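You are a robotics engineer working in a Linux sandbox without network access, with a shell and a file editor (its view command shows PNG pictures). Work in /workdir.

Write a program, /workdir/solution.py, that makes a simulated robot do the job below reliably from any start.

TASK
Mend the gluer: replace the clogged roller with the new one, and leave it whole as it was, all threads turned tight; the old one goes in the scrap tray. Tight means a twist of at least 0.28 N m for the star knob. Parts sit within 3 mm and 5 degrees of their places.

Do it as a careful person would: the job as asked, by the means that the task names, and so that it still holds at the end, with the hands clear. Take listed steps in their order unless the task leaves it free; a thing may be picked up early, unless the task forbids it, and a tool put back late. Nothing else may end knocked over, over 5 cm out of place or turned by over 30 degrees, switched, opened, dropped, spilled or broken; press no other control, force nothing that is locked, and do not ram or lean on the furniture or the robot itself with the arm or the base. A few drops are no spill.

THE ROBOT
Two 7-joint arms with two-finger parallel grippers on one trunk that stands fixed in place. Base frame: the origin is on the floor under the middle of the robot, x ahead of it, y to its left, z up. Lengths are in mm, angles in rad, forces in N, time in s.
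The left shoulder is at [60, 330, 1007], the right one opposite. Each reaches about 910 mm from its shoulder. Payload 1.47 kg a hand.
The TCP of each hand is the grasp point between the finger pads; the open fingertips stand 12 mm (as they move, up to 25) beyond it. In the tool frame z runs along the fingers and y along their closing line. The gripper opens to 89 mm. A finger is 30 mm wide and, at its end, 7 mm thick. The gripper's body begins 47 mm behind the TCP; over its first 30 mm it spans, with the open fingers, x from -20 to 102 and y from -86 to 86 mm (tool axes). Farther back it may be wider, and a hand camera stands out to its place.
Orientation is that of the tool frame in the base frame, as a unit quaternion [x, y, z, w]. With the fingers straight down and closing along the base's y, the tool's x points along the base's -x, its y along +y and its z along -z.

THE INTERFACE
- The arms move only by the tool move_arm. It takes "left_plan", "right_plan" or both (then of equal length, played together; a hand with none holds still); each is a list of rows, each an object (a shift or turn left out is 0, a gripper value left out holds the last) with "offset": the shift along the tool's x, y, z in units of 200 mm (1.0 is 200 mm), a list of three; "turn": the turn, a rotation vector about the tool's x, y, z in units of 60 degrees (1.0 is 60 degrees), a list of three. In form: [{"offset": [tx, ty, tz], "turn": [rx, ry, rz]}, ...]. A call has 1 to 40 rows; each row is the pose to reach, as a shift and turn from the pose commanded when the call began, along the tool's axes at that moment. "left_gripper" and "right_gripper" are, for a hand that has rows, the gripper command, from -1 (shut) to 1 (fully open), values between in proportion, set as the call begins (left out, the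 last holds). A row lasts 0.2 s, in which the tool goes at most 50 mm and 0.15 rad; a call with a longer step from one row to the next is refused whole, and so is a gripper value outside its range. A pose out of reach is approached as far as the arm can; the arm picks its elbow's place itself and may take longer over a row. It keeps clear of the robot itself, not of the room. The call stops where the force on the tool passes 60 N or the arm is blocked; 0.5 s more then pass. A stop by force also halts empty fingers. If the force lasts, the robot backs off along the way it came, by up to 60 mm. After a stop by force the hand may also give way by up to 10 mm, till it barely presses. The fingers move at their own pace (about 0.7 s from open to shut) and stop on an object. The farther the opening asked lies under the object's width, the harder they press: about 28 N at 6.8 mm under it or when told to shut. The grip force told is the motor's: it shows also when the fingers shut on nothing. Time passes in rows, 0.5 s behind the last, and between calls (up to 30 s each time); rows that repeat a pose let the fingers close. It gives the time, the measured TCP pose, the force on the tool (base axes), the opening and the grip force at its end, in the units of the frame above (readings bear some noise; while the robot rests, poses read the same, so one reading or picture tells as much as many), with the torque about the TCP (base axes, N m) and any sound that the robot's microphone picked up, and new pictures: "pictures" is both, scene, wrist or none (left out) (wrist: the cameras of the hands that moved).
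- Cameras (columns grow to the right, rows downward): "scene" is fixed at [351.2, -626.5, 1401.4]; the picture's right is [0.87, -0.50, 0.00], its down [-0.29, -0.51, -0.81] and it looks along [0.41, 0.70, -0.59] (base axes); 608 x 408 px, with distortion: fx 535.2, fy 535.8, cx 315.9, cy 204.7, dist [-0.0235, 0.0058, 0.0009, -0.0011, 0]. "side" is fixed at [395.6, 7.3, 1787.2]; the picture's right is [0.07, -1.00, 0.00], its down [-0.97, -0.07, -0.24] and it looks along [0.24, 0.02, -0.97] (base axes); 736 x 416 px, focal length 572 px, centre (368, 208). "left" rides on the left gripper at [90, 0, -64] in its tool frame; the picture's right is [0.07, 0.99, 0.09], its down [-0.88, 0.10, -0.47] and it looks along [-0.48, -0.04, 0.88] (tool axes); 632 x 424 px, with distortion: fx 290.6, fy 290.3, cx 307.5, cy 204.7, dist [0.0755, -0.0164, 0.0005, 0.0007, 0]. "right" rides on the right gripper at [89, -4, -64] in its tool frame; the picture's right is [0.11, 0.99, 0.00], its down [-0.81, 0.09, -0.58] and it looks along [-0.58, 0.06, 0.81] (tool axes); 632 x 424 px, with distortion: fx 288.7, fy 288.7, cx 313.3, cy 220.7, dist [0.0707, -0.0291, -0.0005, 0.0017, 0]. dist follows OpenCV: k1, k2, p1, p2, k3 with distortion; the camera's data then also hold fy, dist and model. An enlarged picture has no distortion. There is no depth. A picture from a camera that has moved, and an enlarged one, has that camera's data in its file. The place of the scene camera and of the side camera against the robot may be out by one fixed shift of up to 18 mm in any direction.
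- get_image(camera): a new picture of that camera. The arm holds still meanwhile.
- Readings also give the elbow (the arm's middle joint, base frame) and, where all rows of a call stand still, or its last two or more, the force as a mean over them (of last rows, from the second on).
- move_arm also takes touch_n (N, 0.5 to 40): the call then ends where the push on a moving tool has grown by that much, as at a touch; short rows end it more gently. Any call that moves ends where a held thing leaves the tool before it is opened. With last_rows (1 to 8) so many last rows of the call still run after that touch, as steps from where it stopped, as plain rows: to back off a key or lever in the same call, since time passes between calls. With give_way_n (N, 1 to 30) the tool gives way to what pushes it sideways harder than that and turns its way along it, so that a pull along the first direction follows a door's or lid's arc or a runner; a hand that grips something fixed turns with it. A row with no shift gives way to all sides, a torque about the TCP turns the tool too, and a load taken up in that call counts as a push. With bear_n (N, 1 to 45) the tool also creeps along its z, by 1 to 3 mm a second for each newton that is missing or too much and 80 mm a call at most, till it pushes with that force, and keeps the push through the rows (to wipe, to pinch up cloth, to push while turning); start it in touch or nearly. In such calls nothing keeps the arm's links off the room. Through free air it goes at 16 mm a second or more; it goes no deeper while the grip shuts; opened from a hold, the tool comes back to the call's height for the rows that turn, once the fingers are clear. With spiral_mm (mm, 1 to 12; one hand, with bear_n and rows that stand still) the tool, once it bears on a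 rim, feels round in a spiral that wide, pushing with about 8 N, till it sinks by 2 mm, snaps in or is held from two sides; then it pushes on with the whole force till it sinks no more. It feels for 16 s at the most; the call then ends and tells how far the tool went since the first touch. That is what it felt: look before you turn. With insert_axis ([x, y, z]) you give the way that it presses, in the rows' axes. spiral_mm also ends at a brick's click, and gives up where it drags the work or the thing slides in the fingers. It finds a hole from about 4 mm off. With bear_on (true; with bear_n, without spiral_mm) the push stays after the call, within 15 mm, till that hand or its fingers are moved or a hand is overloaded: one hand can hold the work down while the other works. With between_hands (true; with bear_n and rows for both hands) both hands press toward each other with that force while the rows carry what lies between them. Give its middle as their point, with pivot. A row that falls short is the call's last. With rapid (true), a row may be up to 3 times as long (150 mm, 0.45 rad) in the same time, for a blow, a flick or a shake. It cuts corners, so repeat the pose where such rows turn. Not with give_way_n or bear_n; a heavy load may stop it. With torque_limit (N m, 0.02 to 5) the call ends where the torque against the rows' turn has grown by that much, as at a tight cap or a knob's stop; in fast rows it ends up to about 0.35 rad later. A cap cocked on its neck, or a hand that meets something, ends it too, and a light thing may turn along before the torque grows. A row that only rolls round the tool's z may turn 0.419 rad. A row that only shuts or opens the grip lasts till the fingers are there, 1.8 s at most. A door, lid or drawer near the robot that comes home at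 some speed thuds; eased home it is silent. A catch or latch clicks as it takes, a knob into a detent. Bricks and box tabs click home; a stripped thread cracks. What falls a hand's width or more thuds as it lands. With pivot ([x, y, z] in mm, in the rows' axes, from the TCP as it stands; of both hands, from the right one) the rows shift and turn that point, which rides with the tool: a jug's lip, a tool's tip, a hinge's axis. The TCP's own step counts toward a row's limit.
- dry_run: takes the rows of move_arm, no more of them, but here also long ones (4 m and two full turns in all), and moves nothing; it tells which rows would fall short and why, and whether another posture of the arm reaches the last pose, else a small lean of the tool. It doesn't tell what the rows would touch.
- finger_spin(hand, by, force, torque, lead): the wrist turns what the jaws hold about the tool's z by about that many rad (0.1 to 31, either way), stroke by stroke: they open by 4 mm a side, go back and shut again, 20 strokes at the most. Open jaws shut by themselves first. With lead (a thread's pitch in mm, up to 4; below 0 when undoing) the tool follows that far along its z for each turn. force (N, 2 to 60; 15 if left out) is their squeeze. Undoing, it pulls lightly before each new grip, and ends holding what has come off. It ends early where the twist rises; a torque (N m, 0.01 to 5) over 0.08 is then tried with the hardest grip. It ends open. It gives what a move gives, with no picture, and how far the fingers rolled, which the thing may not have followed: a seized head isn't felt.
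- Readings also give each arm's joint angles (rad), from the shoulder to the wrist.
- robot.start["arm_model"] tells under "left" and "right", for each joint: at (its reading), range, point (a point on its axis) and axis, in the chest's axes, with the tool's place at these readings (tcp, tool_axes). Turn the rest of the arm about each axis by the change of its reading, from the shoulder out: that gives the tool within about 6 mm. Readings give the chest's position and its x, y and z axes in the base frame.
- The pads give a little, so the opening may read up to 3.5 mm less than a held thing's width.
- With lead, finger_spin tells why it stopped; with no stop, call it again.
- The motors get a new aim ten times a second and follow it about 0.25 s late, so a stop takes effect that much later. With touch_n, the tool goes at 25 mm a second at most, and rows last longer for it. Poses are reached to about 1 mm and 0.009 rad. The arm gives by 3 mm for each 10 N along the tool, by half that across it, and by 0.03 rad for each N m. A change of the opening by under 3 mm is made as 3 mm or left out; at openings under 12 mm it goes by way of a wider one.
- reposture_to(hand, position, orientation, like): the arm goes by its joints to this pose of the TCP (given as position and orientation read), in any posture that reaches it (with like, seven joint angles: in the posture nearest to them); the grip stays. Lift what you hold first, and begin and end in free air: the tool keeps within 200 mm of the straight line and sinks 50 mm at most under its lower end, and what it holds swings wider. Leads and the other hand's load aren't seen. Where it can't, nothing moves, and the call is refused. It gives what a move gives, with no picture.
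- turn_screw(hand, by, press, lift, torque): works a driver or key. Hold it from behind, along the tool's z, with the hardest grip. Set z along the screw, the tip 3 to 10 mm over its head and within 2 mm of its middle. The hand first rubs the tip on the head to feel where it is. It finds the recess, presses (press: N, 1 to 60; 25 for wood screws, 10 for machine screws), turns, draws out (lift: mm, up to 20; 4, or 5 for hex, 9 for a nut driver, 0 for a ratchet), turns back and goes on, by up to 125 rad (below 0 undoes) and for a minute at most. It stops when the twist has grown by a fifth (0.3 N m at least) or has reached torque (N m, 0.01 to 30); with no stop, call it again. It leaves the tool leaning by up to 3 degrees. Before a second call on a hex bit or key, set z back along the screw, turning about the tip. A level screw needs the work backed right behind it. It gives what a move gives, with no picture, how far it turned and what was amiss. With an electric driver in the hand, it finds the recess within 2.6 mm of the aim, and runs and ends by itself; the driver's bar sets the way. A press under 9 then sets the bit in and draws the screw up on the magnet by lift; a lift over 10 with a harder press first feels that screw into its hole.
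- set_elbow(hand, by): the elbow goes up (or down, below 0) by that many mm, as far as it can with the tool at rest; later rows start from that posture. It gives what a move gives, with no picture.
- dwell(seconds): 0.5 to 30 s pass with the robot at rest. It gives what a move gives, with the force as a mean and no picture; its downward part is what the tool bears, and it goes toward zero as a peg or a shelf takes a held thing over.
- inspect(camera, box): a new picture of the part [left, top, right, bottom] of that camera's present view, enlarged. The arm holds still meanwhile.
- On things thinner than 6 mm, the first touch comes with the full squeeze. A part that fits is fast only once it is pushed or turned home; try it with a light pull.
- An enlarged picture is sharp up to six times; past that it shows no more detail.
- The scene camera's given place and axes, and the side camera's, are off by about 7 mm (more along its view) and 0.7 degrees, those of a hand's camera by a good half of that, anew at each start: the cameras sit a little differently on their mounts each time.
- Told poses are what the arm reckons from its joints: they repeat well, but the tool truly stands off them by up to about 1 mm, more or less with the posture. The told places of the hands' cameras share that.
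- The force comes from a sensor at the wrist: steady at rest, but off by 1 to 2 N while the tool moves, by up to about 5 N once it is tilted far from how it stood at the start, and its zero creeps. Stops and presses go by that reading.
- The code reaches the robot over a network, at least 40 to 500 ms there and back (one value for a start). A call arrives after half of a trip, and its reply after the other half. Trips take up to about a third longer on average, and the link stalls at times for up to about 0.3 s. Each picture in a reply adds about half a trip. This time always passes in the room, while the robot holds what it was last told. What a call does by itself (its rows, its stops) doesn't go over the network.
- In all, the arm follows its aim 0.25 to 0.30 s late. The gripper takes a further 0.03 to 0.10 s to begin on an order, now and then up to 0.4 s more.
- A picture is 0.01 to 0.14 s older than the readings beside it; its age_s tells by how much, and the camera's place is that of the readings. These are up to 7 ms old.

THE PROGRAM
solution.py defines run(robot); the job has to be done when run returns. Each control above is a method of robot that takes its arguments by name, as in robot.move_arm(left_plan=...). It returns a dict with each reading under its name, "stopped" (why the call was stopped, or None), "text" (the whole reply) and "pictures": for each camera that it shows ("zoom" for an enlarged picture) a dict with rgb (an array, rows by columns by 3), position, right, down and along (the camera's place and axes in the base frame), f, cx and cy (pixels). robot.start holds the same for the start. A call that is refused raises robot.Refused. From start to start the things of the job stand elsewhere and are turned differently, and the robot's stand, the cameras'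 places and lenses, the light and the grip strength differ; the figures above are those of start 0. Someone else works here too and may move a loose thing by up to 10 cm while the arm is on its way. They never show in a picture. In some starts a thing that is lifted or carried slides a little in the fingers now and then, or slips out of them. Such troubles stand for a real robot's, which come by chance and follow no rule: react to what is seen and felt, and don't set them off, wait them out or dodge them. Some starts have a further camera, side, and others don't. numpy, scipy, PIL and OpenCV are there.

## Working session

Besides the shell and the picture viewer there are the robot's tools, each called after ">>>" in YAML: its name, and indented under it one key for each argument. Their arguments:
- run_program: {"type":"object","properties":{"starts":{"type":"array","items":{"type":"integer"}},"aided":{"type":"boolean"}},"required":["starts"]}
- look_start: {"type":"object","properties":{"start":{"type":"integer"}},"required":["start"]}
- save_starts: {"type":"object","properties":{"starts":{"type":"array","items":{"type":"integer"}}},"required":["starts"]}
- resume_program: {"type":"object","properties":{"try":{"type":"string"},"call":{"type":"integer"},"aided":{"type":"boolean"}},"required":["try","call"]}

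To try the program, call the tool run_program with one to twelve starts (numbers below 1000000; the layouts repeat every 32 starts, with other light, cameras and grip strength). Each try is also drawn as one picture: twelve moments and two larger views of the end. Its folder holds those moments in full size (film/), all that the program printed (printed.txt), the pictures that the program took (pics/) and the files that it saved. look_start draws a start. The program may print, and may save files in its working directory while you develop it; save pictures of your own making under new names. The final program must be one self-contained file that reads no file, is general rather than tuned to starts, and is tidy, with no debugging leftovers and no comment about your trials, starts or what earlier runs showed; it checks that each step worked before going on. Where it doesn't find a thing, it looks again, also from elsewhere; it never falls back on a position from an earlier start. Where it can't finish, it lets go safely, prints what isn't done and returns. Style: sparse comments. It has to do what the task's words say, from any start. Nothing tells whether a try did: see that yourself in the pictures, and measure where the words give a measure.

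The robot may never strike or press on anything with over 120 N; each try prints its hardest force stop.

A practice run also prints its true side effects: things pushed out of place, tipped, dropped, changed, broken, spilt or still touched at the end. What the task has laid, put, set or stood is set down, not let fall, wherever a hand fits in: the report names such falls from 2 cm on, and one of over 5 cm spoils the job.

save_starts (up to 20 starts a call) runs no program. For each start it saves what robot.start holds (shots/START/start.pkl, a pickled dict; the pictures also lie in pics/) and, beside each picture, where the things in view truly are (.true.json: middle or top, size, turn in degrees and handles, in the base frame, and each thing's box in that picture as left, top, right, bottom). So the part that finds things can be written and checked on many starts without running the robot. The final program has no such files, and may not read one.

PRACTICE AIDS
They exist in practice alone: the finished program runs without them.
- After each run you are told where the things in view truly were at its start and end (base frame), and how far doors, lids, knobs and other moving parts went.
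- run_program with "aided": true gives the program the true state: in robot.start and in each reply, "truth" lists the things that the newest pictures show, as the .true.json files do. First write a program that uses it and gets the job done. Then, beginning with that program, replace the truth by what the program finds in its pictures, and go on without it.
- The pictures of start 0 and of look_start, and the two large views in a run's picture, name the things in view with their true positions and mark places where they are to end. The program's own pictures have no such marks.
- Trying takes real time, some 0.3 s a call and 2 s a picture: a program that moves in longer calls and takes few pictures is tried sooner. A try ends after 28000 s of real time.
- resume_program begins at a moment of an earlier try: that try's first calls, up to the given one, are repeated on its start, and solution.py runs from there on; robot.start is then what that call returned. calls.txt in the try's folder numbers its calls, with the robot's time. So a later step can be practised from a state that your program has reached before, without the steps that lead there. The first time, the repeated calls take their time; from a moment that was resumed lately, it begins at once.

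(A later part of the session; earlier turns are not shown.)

>>> run_program:
  starts: [8,29,30,31]
  aided: true

```text
start 8: the program ran to its end; ended at 976 s after 417 calls; force stops 0; side effects: none; picture: runs/024_start8/film.png
truly, at the start (base frame, mm): roller middle [699.0, -88.0, 759.0], turned -47.0 degrees; bearing yoke middle [605.0, 138.0, 813.0], turned -87.0 degrees; star knob middle [647.0, 140.0, 836.0], turned -11.0 degrees; clogged roller middle [585.0, 132.0, 797.0], turned -87.0 degrees; cem scrap top [669.0, 358.0, 735.0], turned -102.0 degrees; scrap tray middle [669.0, 358.0, 748.0], turned -102.0 degrees
truly, at the end (base frame, mm): roller middle [699.0, -88.0, 759.0], turned -47.0 degrees; bearing yoke middle [606.0, 188.0, 796.0], turned -98.0 degrees; star knob middle [543.0, 480.0, 745.0], turned 120.0 degrees; clogged roller middle [585.0, 132.0, 797.0], turned -87.0 degrees; cem scrap top [669.0, 362.0, 735.0], turned -104.0 degrees; scrap tray middle [669.0, 362.0, 748.0], turned -104.0 degrees
The knob slipped out of the fingers.
The yoke slipped out of the fingers.
Stopped: the yoke is not in sight. Not done: take the yoke off, scrap the clogged roller, fit the new roller, put the yoke back, turn the knob tight, check the gluer.

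start 29: the program ran to its end; ended at 1125 s after 488 calls; force stops 0; side effects: none; picture: runs/024_start29/film.png
truly, at the start (base frame, mm): roller middle [757.0, -62.0, 758.0], turned -161.0 degrees; bearing yoke middle [635.0, 186.0, 812.0], turned -83.0 degrees; star knob middle [676.0, 191.0, 835.0], turned 107.0 degrees; clogged roller middle [614.0, 179.0, 796.0], turned -83.0 degrees; cem scrap top [574.0, 460.0, 734.0], turned -76.0 degrees; scrap tray middle [574.0, 460.0, 748.0], turned -76.0 degrees
truly, at the end (base frame, mm): roller middle [757.0, -62.0, 758.0], turned -161.0 degrees; bearing yoke middle [635.0, 186.0, 812.0], turned -83.0 degrees; star knob middle [676.0, 191.0, 842.0], turned -15.0 degrees; clogged roller middle [614.0, 179.0, 796.0], turned -83.0 degrees; cem scrap top [574.0, 460.0, 734.0], turned -76.0 degrees; scrap tray middle [574.0, 460.0, 748.0], turned -76.0 degrees
The knob slipped out of the fingers.
Stopped: the knob does not come off. Not done: take the knob off, take the yoke off, scrap the clogged roller, fit the new roller, put the yoke back, turn the knob tight, check the gluer.

start 30: the program ran to its end; ended at 1814 s after 743 calls; force stops 0; side effects: none; picture: runs/024_start30/film.png
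truly, at the start (base frame, mm): roller middle [724.0, -230.0, 780.0], turned -141.0 degrees; bearing yoke middle [648.0, 21.0, 830.0], turned -89.0 degrees; star knob middle [690.0, 22.0, 853.0], turned 163.0 degrees; clogged roller middle [627.0, 15.0, 814.0], turned -89.0 degrees; cem scrap top [649.0, 282.0, 752.0], turned -89.0 degrees; scrap tray middle [649.0, 282.0, 766.0], turned -89.0 degrees
truly, at the end (base frame, mm): roller middle [627.0, 14.0, 814.0], turned -89.0 degrees; bearing yoke middle [648.0, 21.0, 830.0], turned -88.0 degrees; star knob middle [690.0, 22.0, 852.0], turned 13.0 degrees; clogged roller middle [642.0, 293.0, 773.0], turned -88.0 degrees; cem scrap top [648.0, 296.0, 752.0], turned -88.0 degrees; scrap tray middle [648.0, 296.0, 766.0], turned -88.0 degrees; roller cradle middle [724.0, -231.0, 766.0], turned -141.0 degrees
The knob slipped out of the fingers.
The knob slipped out of the fingers.
The yoke slipped out of the fingers.
The clogged roller slipped out of the fingers.
The new roller slipped out of the fingers.
The yoke slipped out of the fingers.
The knob slipped out of the fingers.
The knob is tight at 0.47 N m.
The gluer is mended.

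start 31: the program ran to its end; ended at 1248 s after 512 calls; force stops 0; side effects: none; picture: runs/024_start31/film.png
truly, at the start (base frame, mm): roller middle [570.0, -313.0, 773.0], turned -137.0 degrees; bearing yoke middle [621.0, -70.0, 823.0], turned -94.0 degrees; star knob middle [663.0, -73.0, 846.0], turned 123.0 degrees; clogged roller middle [599.0, -73.0, 807.0], turned -94.0 degrees; cem scrap top [596.0, 201.0, 745.0], turned -93.0 degrees; scrap tray middle [596.0, 201.0, 759.0], turned -93.0 degrees; roller cradle middle [571.0, -314.0, 759.0], turned -137.0 degrees
truly, at the end (base frame, mm): roller middle [599.0, -73.0, 807.0], turned -94.0 degrees; bearing yoke middle [621.0, -70.0, 823.0], turned -94.0 degrees; star knob middle [663.0, -73.0, 845.0], turned 127.0 degrees; clogged roller middle [596.0, 255.0, 765.0], turned 88.0 degrees; cem scrap top [595.0, 249.0, 745.0], turned -92.0 degrees; roller cradle middle [564.0, -324.0, 759.0], turned -136.0 degrees; scrap tray middle [595.0, 249.0, 759.0], turned -92.0 degrees; sealed gear oil tin middle [970.0, -641.0, 806.0], turned -41.0 degrees
The knob slipped out of the fingers.
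The yoke slipped out of the fingers.
The clogged roller slipped out of the fingers.
The new roller slipped out of the fingers.
The yoke slipped out of the fingers.
The knob slipped out of the fingers.
The knob is tight at 0.53 N m.
The gluer is mended.
```

```bash
cd /workdir; cat > E <<'E'
#!/bin/bash
# E run [from] [to]: only the events
./L $1 "${2:-prepare}" "$3" | awk '/^ *[0-9]+ /{n=$1; if (/left the tool|out of reach|blocked|heard/ || (/TOUCH/ && /lower<pick/)) print substr($0,1,150); next} {print n, $0}' | sed -E 's/at \[[^]]*\] //; s/ cpu [01]\.[0-9]//; s/ age 0//; s/ >>//; s/clogged roller/old/; s/new roller/new/' | grep -v -E "${X:-turn_knob|pick .* True}" | cut -c1-${W:-170}
E
chmod +x E; ./E 024_start30 | head -120
```

```text
 ===== prepare after call 0
17  calibrate G [647.4 21.8 831.5] 0.7 fix [4.3 -2.8 -10.2] [0. -0.5 0.4] [0.27, 0.94, 0.93]
25  search new yaw -51.8 tilt 0.3 ERR [0.7 0.4 1.1] -0.8 (tilt 15) G [78.1 -249.2 -50.3] [0.86] cpu 5.4
37  calibrate G [647.4 20.1 829.6] 2.2 fix [-3.1 -2.6 3.2] [0. 0.4 -1.] [0.49, 0.94, 0.9]
46  search scrap tray yaw 91.9 tilt 0.3 ERR [0.1 -0.4 0.7] 0.9 (tilt 0) G [11.8 261.2 -62.8] [0.98] cpu 3.5
52 ===== knob_off after call 52
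52  place yoke (array([13.2, 496.5, -74.]), np.float32(35.0))
134  inspect_hold knob hold [-0.1 -0. 16.7] yaw 153.8 tilt 1.0 ERR [-0.3 -0.9 -2.] -0.2 (tilt 0) [0.8, 0.12, 0.8, 0.8, 0.83, 0.22, 0.22, 0.22]
134  place knob (array([130.8, 403.4, -68.]), np.float32(28.0))
135  INJECT drop knob [49.7 33.8 44.2]
146  spot scrap tray True yaw 91.8 tilt 0.5 ERR [-3. -1.6 0.8] 0.8 (tilt 0) [0.93]
154  search knob yaw -19.6 tilt 161.6 ERR [-0.5 -1.1 -1.3] -0.6 (tilt 162) G [98.7 64. -62.8] [0.93, 0.87, 0.83] cpu 7.4
154  grasp knob (array([-0.8, -7.9, -31.2]), 'rel 145 lean 34 aside 5 clash 2 strain 109')
157  spot knob True yaw -19.3 tilt 161.5 ERR [-0.8 -1.8 -2.1] -0.3 (tilt 162) [0.86]
161  place knob (array([-52.4, -282. , -61.7]), np.float32(25.0))
164  inspect_hold knob hold [13.3 0.3 29.2] yaw -87.0 tilt 86.4 ERR [-0.4 -0.7 -1.3] 21.0 (tilt 85) [0.82, 0.8, 0.8, 0.78, 0.78, 0.78, 0.8, 0.78]
180  spot scrap tray True yaw 90.2 tilt 3.5 ERR [7.1 45.6 8.6] -0.8 (tilt 0) [0.63]
188  search knob yaw 88.1 tilt 89.4 ERR [0.6 1.2 0.8] -0.9 (tilt 90) G [-51.8 -284.2 -60.8] [0.63, 0.84, 0.81] cpu 9.8
188  grasp knob (array([0. , 12.7, -28.7]), 'rel 130 lean 41 aside 0 clash 0 strain 43')
190 478.8 l travel<pick<fetch [-74.5 -132.3 93.1] r232 l33 s523 w 55.2 f [-0.1 -0.5 -0.2] tq 0.07 -0.02 0.05 left hand out of reach, approached as far
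197  spot knob True yaw 88.5 tilt 91.7 ERR [-0.9 -0.9 -1.3] -0.5 (tilt 90) [0.82]
201  place knob (array([-52.4, -282. , -63.7]), np.float32(25.0))
203  inspect_hold knob hold [14.4 -0.5 29.2] yaw 90.5 tilt 69.6 ERR [-0.6 -1.1 -0.8] -27.5 (tilt 68) [0.69, 0.71, 0.67, 0.69, 0.67, 0.69, 0.41, 0.17]
219  spot scrap tray True yaw 90.5 tilt 1.4 ERR [6.4 67.9 2.] -0.5 (tilt 0) [0.65]
227  search knob yaw 84.9 tilt 89.3 ERR [0.4 0.6 0.9] -1.1 (tilt 90) G [-42.9 -283.1 -60.7] [0.65, 0.84, 0.83] cpu 8.1
227  grasp knob (array([0. , 14.7, -27.5]), 'rel 125 lean 36 aside 0 clash 0 strain 38')
231  spot knob True yaw 85.7 tilt 88.6 ERR [-1. -1.5 -2.6] -0.3 (tilt 90) [0.9]
235  place knob (array([13.6, 511.5, -64.3]), np.float32(30.0))
239  inspect_hold knob hold [15.5 -0.1 28.] yaw 135.4 tilt 62.0 ERR [1.4 -0.4 0.2] -26.6 (tilt 67) [0.87, 0.87, 0.87, 0.87, 0.87, 0.87, 0.87, 0.62]
243  inspect_hold knob hold [15.7 -0.3 28.] yaw 135.4 tilt 64.9 ERR [1.5 -0.5 0.2] -29.6 (tilt 69) [0.85, 0.86, 0.86, 0.86, 0.86, 0.86, 0.86, 0.86]
244  place knob None
251  place knob None
257  place knob None
263  place knob None
269  place knob None
272 684.5 l carry<travel<scan [-0.4 519.9 167.8] r130 l0 s578 w 0.0 f [-0.2 -0.8 -0.3] tq 0.13 -0.03 0.01 heard: thud stopped in row 17 (left): the he
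281  spot scrap tray True yaw 92.0 tilt 0.7 ERR [4.2 -0.4 0.7] 1.0 (tilt 0) [0.93] cpu 3.1
289  search knob yaw -10.0 tilt 179.6 ERR [0.5 -0.4 -1.] 1.0 (tilt 180) G [148.2 364. -68.5] [0.93, 0.92, 0.84] cpu 10.4
289  grasp knob (array([-4.3, -4.3, -31.2]), 'rel 145 lean 35 aside 0 clash 0 strain 51')
293  spot knob True yaw -9.9 tilt 179.8 ERR [0.2 -1.2 -1.7] 1.1 (tilt 180) [0.89]
297  place knob (array([-33.7, 422.7, -61.7]), np.float32(32.9535))
300  inspect_hold knob hold [12.8 -0.5 28.6] yaw -100.9 tilt 86.3 ERR [0.9 -0.4 -0.7] -1.9 (tilt 85) [0.91, 0.91, 0.91, 0.91, 0.91, 0.91, 0.91, 0.91]
314  spot scrap tray True yaw 92.0 tilt 0.5 ERR [2.3 0.6 1.9] 1.0 (tilt 0) [0.83]
322  search knob yaw 74.9 tilt 89.1 ERR [0.5 -0.5 -1.] 1.9 (tilt 90) G [-35.9 416.1 -62.5] [0.83, 0.91, 0.85] cpu 7.4
322  grasp knob (array([0. , 14.5, 12.3]), 'rel 70 lean 19 aside 0 clash 0 strain 92')
325  spot knob True yaw 74.9 tilt 89.3 ERR [0.3 -0.4 -1.2] 1.9 (tilt 90) [0.92]
329  place knob (array([11.6, 436.5, -66.7]), np.float32(31.984499))
331  inspect_hold knob hold [-6.2 -0.3 17.7] yaw 75.1 tilt 10.3 ERR [1.4 -0.3 0.1] 1.1 (tilt 11) [1.0, 1.0, 1.0, 1.0, 1.0, 1.0, 1.0, 1.0]
331  place knob (array([11.6, 436.5, -66.7]), np.float32(32.9535))
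333  inspect_hold knob hold [-6. -0.1 18.1] yaw 75.1 tilt 10.0 ERR [1.2 -0.3 -0.1] 1.1 (tilt 11) [1.0, 1.0, 1.0, 1.0, 1.0, 1.0, 1.0, 1.0]
347  spot scrap tray True yaw 92.0 tilt 0.7 ERR [2.8 -0.5 1.4] 1.0 (tilt 0) [0.86]
355  search knob yaw 15.8 tilt 0.7 ERR [0.1 -0.7 -0.9] 0.8 (tilt 0) G [7.6 438.2 -68.4] [0.86, 0.97, 0.95] cpu 9.2
355  grasp knob (array([-0., 0., 17.]), 'rel 0 lean 1 aside 0 clash 0 strain -1')
359  spot knob True yaw 15.8 tilt 0.6 ERR [-0.3 -0.3 -0.9] 0.8 (tilt 0) [0.89]
363  place knob (array([116.6, 433.8, -68.]), np.float32(14.0))
365  inspect_hold knob hold [0. -0.2 16.8] yaw 15.5 tilt 1.3 ERR [-0.6 -0.4 -1.5] 0.5 (tilt 1) [0.83, 0.32, 0.81, 0.81, 0.81, 0.16, 0.13, 0.09]
370 ===== yoke_off after call 370
370  grasp yoke (array([42. , 0.9, 19.4]), 'rel 2 lean 2 aside 0 clash 0 strain 2')
375  spot yoke True yaw 2.5 tilt 0.2 ERR [-0.7 -1.7 -1.] 0.5 (tilt 0) [0.98]
379  place yoke (array([-2.2, 481.9, -74.]), np.float32(30.0))
380  INJECT drop yoke [-0.4 51.9 37.9]
391  spot scrap tray True yaw 92.8 tilt 0.3 ERR [-2.3 -0.9 0.6] 0.8 (tilt 0) [0.82]
391  search yoke yaw 37.0 tilt 18.1 ERR [-0.1 -0.4 -0.7] -1.0 (tilt 18) G [18. 89.8 -49.3] [0.82, 0.93] cpu 5.1
391  grasp yoke (array([42. , -1.7, 19.9]), 'rel 4 lean 17 aside 0 clash 0 strain 19')
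395  spot yoke True yaw 36.9 tilt 17.9 ERR [0.4 -1.4 -1.] -1.1 (tilt 18) [0.94]
399  place yoke (array([-2.6, 466.9, -74.]), np.float32(30.0))
402  inspect_hold yoke hold [-0.1 42.1 21.2] yaw 105.2 tilt 0.7 ERR [1. -0.1 -1.4] 1.2 (tilt 0) [0.98, 0.98, 0.98, 0.98, 0.98, 0.98, 0.98, 0.98]
407 ===== scrap_old_roller after call 407
407  grasp old (array([0. , 0. , 12.7]), 'rel 0 lean 0 aside 0 clash 0 strain -0')
411  spot old True yaw 2.4 tilt 0.9 ERR [-0.4 -0.4 -0.8] 1.4 (tilt 45) [0.69]
416  INJECT drop old [-21.1 0.2 30.9]
427  spot scrap tray True yaw 93.1 tilt 0.6 ERR [-4.3 -0.3 0.5] 1.1 (tilt 0) [0.9]
427  search old yaw 2.3 tilt 0.0 ERR [0.1 -0.6 -0.7] 1.3 (tilt 100) G [-19.3 0. -16.3] [0.9, 0.82] cpu 6.7
427  grasp old (array([0. , -0. , 12.7]), 'rel 0 lean 0 aside 0 clash 0 strain 0')
430  spot old True yaw 2.3 tilt 0.5 ERR [-0.8 -0.8 -1.3] 1.3 (tilt 100) [0.76]
436  inspect_hold old hold [0.1 0.5 12.8] yaw 2.8 tilt 0.6 ERR [-0.1 -1.1 -1.3] 0.8 (tilt 101) [0.74, 0.71, 0.71, 0.74, 0.56, 0.5, 0.39, 0.34]
436  spot scrap tray True yaw 93.1 tilt 0.6 ERR [-0.9 0.9 -1.4] 1.1 (tilt 0) [0.81]
450  spot scrap tray True yaw 93.1 tilt 0.2 ERR [-0.4 -0.8 0.] 1.1 (tilt 0) [0.98]
450  search old yaw 3.3 tilt 0.5 ERR [-0. -0.6 -0.3] 1.3 (tilt 86) G [5.1 277.3 -56.8] [0.98, 0.88] cpu 7.6
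450  spot scrap tray True yaw 93.1 tilt 0.2 ERR [-0.4 -0.8 0.] 1.1 (tilt 0) [0.98]
450 ===== fit_new_roller after call 450
450  grasp new (array([-3.5, -0.4, 12.3]), 'rel 16 lean 16 aside 0 clash 0 strain 19')
455  spot new True yaw -51.4 tilt 0.5 ERR [-0.1 1.1 0.4] -0.4 (tilt 15) [0.88]
460  INJECT drop new [15.3 -93.3 35.4]
471  spot scrap tray True yaw 91.6 tilt 0.6 ERR [3.6 1.5 2.8] -0.4 (tilt 0) [0.94]
471  search new yaw 16.1 tilt 0.1 ERR [-2.1 -0.6 3.1] -0.9 (tilt 37) G [190.6 -118.9 -59.4] [0.94, 0.83] cpu 6.1
471  grasp new (array([-1.6, 0. , 13.6]), 'rel 28 lean 28 aside 5 clash 2 strain 87')
474  spot new True yaw 16.1 tilt 0.4 ERR [-0.3 1.6 1.1] -0.9 (tilt 37) [0.83]
480  inspect_hold new hold [1.7 -0.1 13.3] yaw 1.2 tilt 28.6 ERR [-0.1 2.2 2.2] 0.2 (tilt 76) [0.82, 0.38, 0.82, 0.82, 0.82, 0.82, 0.63, 0.38]
485  inspect_hold new hold [1.2 -0. 13.5] yaw 0.8 tilt 28.6 ERR [-0.1 1.4 1.8] -1.2 (tilt 76) [0.68, 0.68, 0.67, 0.66, 0.66, 0.73, 0.32, 0.22]
488  spot new True yaw 0.7 tilt 1.0 ERR [-0.4 1.7 1.6] -0.3 (tilt 75) [0.84]
488 ===== yoke_on after call 488
488  grasp yoke (array([42. , 0.9, 19.4]), 'rel 2 lean 2 aside 0 clash 0 strain 5')
494  spot yoke True yaw 105.5 tilt 0.4 ERR [1.5 -0.5 -0.7] 0.5 (tilt 0) [0.99]
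499  INJECT drop yoke [-3.6 415.5 -24.1]
510  spot scrap tray True yaw 93.2 tilt 0.3 ERR [1.5 -0.5 0.8] 1.2 (tilt 0) [0.98]
510  search yoke yaw 92.8 tilt 18.4 ERR [-0. -1.1 -0.1] 0.8 (tilt 19) G [-4.1 424.2 -54.6] [0.98, 0.96] cpu 4.9
510  grasp yoke (array([42. , 0.9, 19.4]), 'rel 2 lean 18 aside 0 clash 2 strain 21')
513  spot yoke True yaw 92.7 tilt 18.9 ERR [1.9 -0.3 -0.8] 0.7 (tilt 19) [0.97]
520  inspect_hold yoke hold [0.8 42.1 19.9] yaw 2.6 tilt 0.4 ERR [0.2 -2. -1.] 0.6 (tilt 0) [0.99, 0.99, 0.99, 0.99, 0.99, 0.99, 0.99, 0.99]
525  spot yoke True yaw 2.8 tilt 0.3 ERR [-0.7 -1.2 -1.] 0.8 (tilt 0) [0.98]
525 ===== knob_on after call 525
525  grasp knob (array([-0.3, -0.6, 16.9]), 'rel 4 lean 4 aside 0 clash 0 strain 5')
530  spot knob True yaw 15.4 tilt 0.1 ERR [0.1 -0.5 -1.4] 0.4 (tilt 0) [0.94]
535  INJECT drop knob [97.9 317.9 -19.6]
546  spot scrap tray True yaw 93.1 tilt 0.1 ERR [-0.4 -1.6 1.] 1.1 (tilt 0) [0.97]
546  search knob yaw -84.0 tilt 179.4 ERR [-1.2 0.6 0.6] 1.0 (tilt 180) G [154.7 316.8 -67.] [0.97, 0.87] cpu 5.2
546  grasp knob (array([-5.9, 1.6, -31.2]), 'rel 145 lean 35 aside 0 clash 0 strain 51')
550  spot knob True yaw -83.6 tilt 179.8 ERR [-0.3 -1.7 -1.7] 1.4 (tilt 180) [0.86]
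554  place knob (array([-18.7, 422.3, -61.7]), np.float32(30.0))
557  inspect_hold knob hold [12.8 -0.3 28.6] yaw 47.1 tilt 86.5 ERR [0.7 -0. 0.4] -11.9 (tilt 85) [0.93, 0.93, 0.93, 0.93, 0.93, 0.93, 0.93, 0.93]
571  spot scrap tray True yaw 93.1 tilt 0.1 ERR [2.3 0.2 0.8] 1.1 (tilt 0) [0.78] cpu 5.6
579  search knob yaw 61.0 tilt 89.4 ERR [0.8 -0.8 -1.1] 1.0 (tilt 90) G [-20.5 417.2 -62.6] [0.78, 0.9, 0.85] cpu 13.5
579  grasp knob (array([-0. , 14.5, 12.3]), 'rel 70 lean 19 aside 0 clash 5 strain 92')
582  spot knob True yaw 61.1 tilt 89.5 ERR [0.6 -0.5 -1.3] 1.1 (tilt 90) [0.92]
584 1416.3 l lower<pick<fetch [-9.8 411.2 -34.1] r141 l20 s566 w 54.8 f [0. -0.4 0.] tq 0.09 0.02 -0.01 TOUCH
585  grasp knob (array([5. , 14.5, 12.3]), 'rel 70 lean 19 aside -5 clash 2 strain 92')
587  spot knob True yaw 61.1 tilt 89.4 ERR [0.8 -0.8 -1.3] 1.1 (tilt 90) [0.93]
591  place knob (array([11.6, 436.5, -66.6]), np.float32(30.0))
593  inspect_hold knob hold [-6.9 0.6 17.] yaw 59.9 tilt 9.3 ERR [0.7 -1.8 0.6] -4.1 (tilt 11) [0.56, 0.58, 0.58, 0.58, 0.58, 0.58, 0.58, 0.58]
```

```bash
cd /workdir && ls && wc -l src/*.py && cat build.sh && cat inj.py && cat dbg.py
```

```text
D.py
E
L
build.sh
cal.pkl
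dbg.py
dev.py
ed.py
ex1.py
ex2.py
ex3.py
ex4.py
ex5.py
ex6.py
ex7.py
ex8.py
ex9.py
exh.py
inj.py
kin0.py
lib0.py
log.txt
mkex.sh
mont.py
pics
runs
shots
sol_022.py
solution.py
src
src_022
start0
t1.py
t10.py
t11.py
t12.py
t13.py
t14.py
t15.py
t16.py
t17.py
t18.py
t19.py
t2.py
t20.py
t21.py
t22.py
t23.py
t3.py
t4.py
t5.py
t6.py
t6b.py
t7.py
t8.py
t9.py
tab.py
v
vis0.py
  100 src/a_geom.py
  109 src/b_shape.py
   90 src/c_models.py
  157 src/d_view.py
  186 src/e_find.py
  183 src/f_arm.py
  675 src/g_job.py
 1500 total
#!/bin/bash
# build.sh [final]
cd /workdir
python3 - "$1" <<'P'
import glob,sys
s='\n\n'.join(open(f).read().strip('\n')+'\n' for f in sorted(glob.glob('src/*.py')))
if sys.argv[1]!='final': s+=open('dbg.py').read()
open('solution.py','w').write(s); compile(s,'solution.py','exec'); print(len(s.split('\n')),'lines')
P

# ================= fault injection (development only): lets go of the load at a random row of a carry
import random
INJ = dict(rows=None, chance=1.0, left=99)
_play = Arm.play
def play(self, poses, opening=None, **options):
    if not self.load: INJ['rows'] = None
    elif 'carry' in callers() and 'withdraw' not in callers():
        if INJ['rows'] is None:
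            key = (self.load.name, S.get('step'))
            INJ['rows'] = random.choice([0, 1, 2, 3, 4, 5, 6, 7, 8, 10, 12, 14]) if random.random() < INJ['chance'] and key not in INJ and self.load.name in INJ.get('only', NAMES) else 1e9
            INJ[key] = 1
        if INJ['rows'] < len(poses):
            k = INJ['rows']; INJ['rows'] = None; part = self.load
            if k: _play(self, poses[:k], opening, **options)
            self.load = None
            log('      >> INJECT drop', part.name, rel(self, part.pose))
            _play(self, (poses[k:k + 3] + [poses[-1]])[:3], self.width + 8)
            self.load = part
            return _play(self, [self.aim] * 4, 0)
        INJ['rows'] -= len(poses)
    return _play(self, poses, opening, **options)
Arm.play = play


# ================= debug layer (development only)
import sys, time, pickle, traceback
np.set_printoptions(precision=1, suppress=True, linewidth=220)
LOG = open('log.txt', 'w'); S = dict(n=0, truth={}, job=None, t=0, views=[])
def log(*a): print(*a, file=LOG, flush=True)
def callers():
    f = sys._getframe(2); names = []
    while f and len(names) < 9:
        n = f.f_code.co_name
        if n not in names and n not in ('<lambda>', 'action', 'persist', 'wrapper', 'run', '_run', '<module>', '<genexpr>', '<listcomp>', 'play', 'still', 'move'): names.append(n)
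        if n in ('run', '_run'): break
        f = f.f_back
    return '<'.join(names[:3])
def rel(arm, T):
    if arm.gluer is None: return T[:3, 3]
    return (inv(arm.gluer) @ T)[:3, 3]
_read = Arm.read
def read(self, reply):
    r = _read(self, reply)
    if 'text' in reply and hasattr(self, 'aim'):
        S['n'] += 1; S['t'] = reply['time']
        extra = [l for l in reply['text'].split('\n') if l and not l.startswith(('left_', 'right_', 'chest', 'time', 'left joints', 'right joints'))]
        log('%3d %6.1f %s %-36s' % (S['n'], reply['time'], self.side[0], callers()), rel(self, self.pose), 'r%.0f l%.0f s%.0f q' % (self.roll(self.pose), between(self.pose[:3, 2], -EZ), self.stretch(self.pose)), ' '.join('%.1f' % q for q in reply[self.side + '_joint angles']),
            'w', self.width, 'f', self.force, 'tq %.2f %.2f %.2f' % tuple(self.torque), *[e.replace('the force on the tool changed by as much as','touch').replace(' hand)',')')[:150] for e in extra])
    for t in reply.get('truth', []) or []:
        if 'centre' in t: S['truth'][t['name']] = (S['n'], t)
    return r
Arm.read = read
NAMES = {'yoke': 'bearing yoke', 'knob': 'star knob', 'clogged roller': 'clogged roller', 'new roller': 'roller', 'scrap tray': 'scrap tray'}
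def versus(part):
    if part.pose is None: return ''
    own = 'at %s yaw %.1f tilt %.1f' % (part.pose[:3, 3], heading(part.pose[:3, 0]), between(part.pose[:3, 2], EZ))
    if NAMES[part.name] not in S['truth']: return own
    n, t = S['truth'][NAMES[part.name]]
    U = flat(t['centre'], t['yaw'] + (90 if part in (YOKE, OLD, NEW) else 0))
    if part in (OLD, NEW): U = U @ pose((0, 5, 0))
    return own + ' ERR %s %.1f (tilt %s age %d)' % (part.pose[:3, 3] - U[:3, 3], wrap(heading(part.pose[:3, 0]) - heading(U[:3, 0]), 360 if part in (OLD, NEW) else part.period), t['tilt'], S['n'] - n)
def noted(f, skip):
    def g(*a, **k):
        r = f(*a, **k)
        if sys._getframe(1).f_code.co_name not in skip and sys._getframe(2).f_code.co_name not in skip: S.setdefault('shares', []).append(round(float(r[1]), 2))
        return r
    return g
fit, refine, best_fit = noted(fit, ['refine']), noted(refine, ['best_fit']), noted(best_fit, [])
_bg = best_grasp
def best_grasp(arm, part, *a):
    t = time.process_time(); r = _bg(arm, part, *a)
    log('      >> grasp', part.name, r and ((inv(part.pose) @ r[0])[:3, 3], 'rel %.0f lean %.0f aside %d clash %.0f strain %.0f' % (between(r[0][:3, 2], -part.pose[:3, 2]), between(r[0][:3, 2], -EZ), r[1], clash(arm, part, [r[0]])[0], strain(arm, r[0]))), 'cpu %.1f' % (time.process_time() - t)); return r
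def traced(name, show):
    f = getattr(Job, name)
    def wrapper(self, *a, **k):
        S['job'] = self; n0 = len(S.setdefault('shares', [])); t = time.process_time()
        part = next((x for x in a if isinstance(x, Part)), None) or next((x.load for x in a if isinstance(x, Arm)), None)
        r = f(self, *a, **k)
        log('      >>', name, part.name if part else '', show(self, a, r, part), S['shares'][n0:][-14:], 'cpu %.1f' % (time.process_time() - t))
        return r
    setattr(Job, name, wrapper)
traced('spot', lambda j, a, r, p: '%s %s' % (r, versus(p)))
traced('search', lambda j, a, r, p: '%s G %s' % (versus(p), rel(a[0], p.pose)))
traced('inspect_hold', lambda j, a, r, p: 'hold %s %s' % (a[0].hold[:3, 3], versus(p)))
traced('pick', lambda j, a, r, p: r)
traced('calibrate', lambda j, a, r, p: 'G %s %.1f fix %s %s' % (a[0].gluer[:3, 3], heading(a[0].gluer[:3, 0]), a[0].fix[:3, 3], rotvec(a[0].fix[:3, :3])))
_fp = free_place
def free_place(arm, bench, part, grasp, *a):
    t = time.process_time(); r = _fp(arm, bench, part, grasp, *a)
    log('      >> place', part.name, None if r is None else (rel(arm, r), bench.clearance(apply(r, footprint(part, grasp)))), 'cpu %.1f' % (time.process_time() - t)); return r
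traced('turn_knob', lambda j, a, r, p: 'by %.1f knob %s twist %.2f' % (a[0], np.round(rel(j.main, KNOB.pose), 2).tolist(), j.twist()))
_look = Arm.look
def look(self):
    v = _look(self)
    S['views'].append(dict(n=S['n'], who=callers(), side=self.side, given=v.given, fix=v.fix, focal=v.focal, centre=v.centre, dist=v.dist, jpg=cv2.imencode('.png', v.rgb.astype(np.uint8))[1], tool=self.pose, w=self.width, G=self.gluer,
                           load=self.load.name if self.load else None, hold=self.hold, poses={p.name: p.pose for p in (YOKE, KNOB, OLD, NEW, TRAY)}, truth={k: t for k, (n, t) in S['truth'].items() if n == S['n']}))
    return v
Arm.look = look
import os
STEPS = ['prepare', 'knob_off', 'yoke_off', 'scrap_old_roller', 'fit_new_roller', 'yoke_on', 'knob_on', 'check']
ALL = (YOKE, KNOB, OLD, NEW, TRAY); STATES = {}
def checkpoint(name):
    f = getattr(Job, name)
    def wrapper(self):
        if S.get('resume'):
            if S['resume'][0] != name: return
            n, job, arms, poses = S.pop('resume')[1]; S['n'] = n
            for arm, d in zip(self.arms, arms): arm.__dict__.update(d); arm.bench = job['bench']
            self.__dict__.update(job); self.main = getattr(self, job['main'])
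            for p, T in zip(ALL, poses): p.pose = T
        if self.main is not None:
            STATES[name] = (S['t'], copy.deepcopy((S['n'], {**{k: v for k, v in self.__dict__.items() if k not in ('left', 'right', 'arms', 'robot')}, 'main': self.main.side}, [{k: v for k, v in a.__dict__.items() if k not in ('robot', 'bench')} for a in self.arms], [p.pose for p in ALL])))
            STATES[name][1][1]['bench'] = STATES[name][1][1]['bench'].__dict__
            pickle.dump(STATES, open('states.pkl', 'wb'))
        log('=====', name, 'after call', S['n']); S['step'] = name
        return f(self)
    setattr(Job, name, wrapper)
for _n in STEPS: checkpoint(_n)
_run = run
def run(robot):
    t = time.time()
    try:
        if robot.start['time'] > 1:
            st = pickle.load(open('/workdir/runs/' + open('/workdir/resume.txt').read().strip() + '/states.pkl', 'rb'))
            name = min(st, key=lambda k: abs(st[k][0] - robot.start['time'])); state = st[name][1]
            b = Bench(np.eye(4)); b.__dict__.update(state[1]['bench']); state[1]['bench'] = b
            S['resume'] = (name, state); S['t'] = robot.start['time']
        _run(robot)
    except Exception:
        log(traceback.format_exc()); print(traceback.format_exc()[-700:])
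    finally:
        pickle.dump(S['views'], open('views.pkl', 'wb'))
        log('calls', S['n'], 'pictures', len(S['views']), 'sim', S['t'], 'real %.0f' % (time.time() - t))
```

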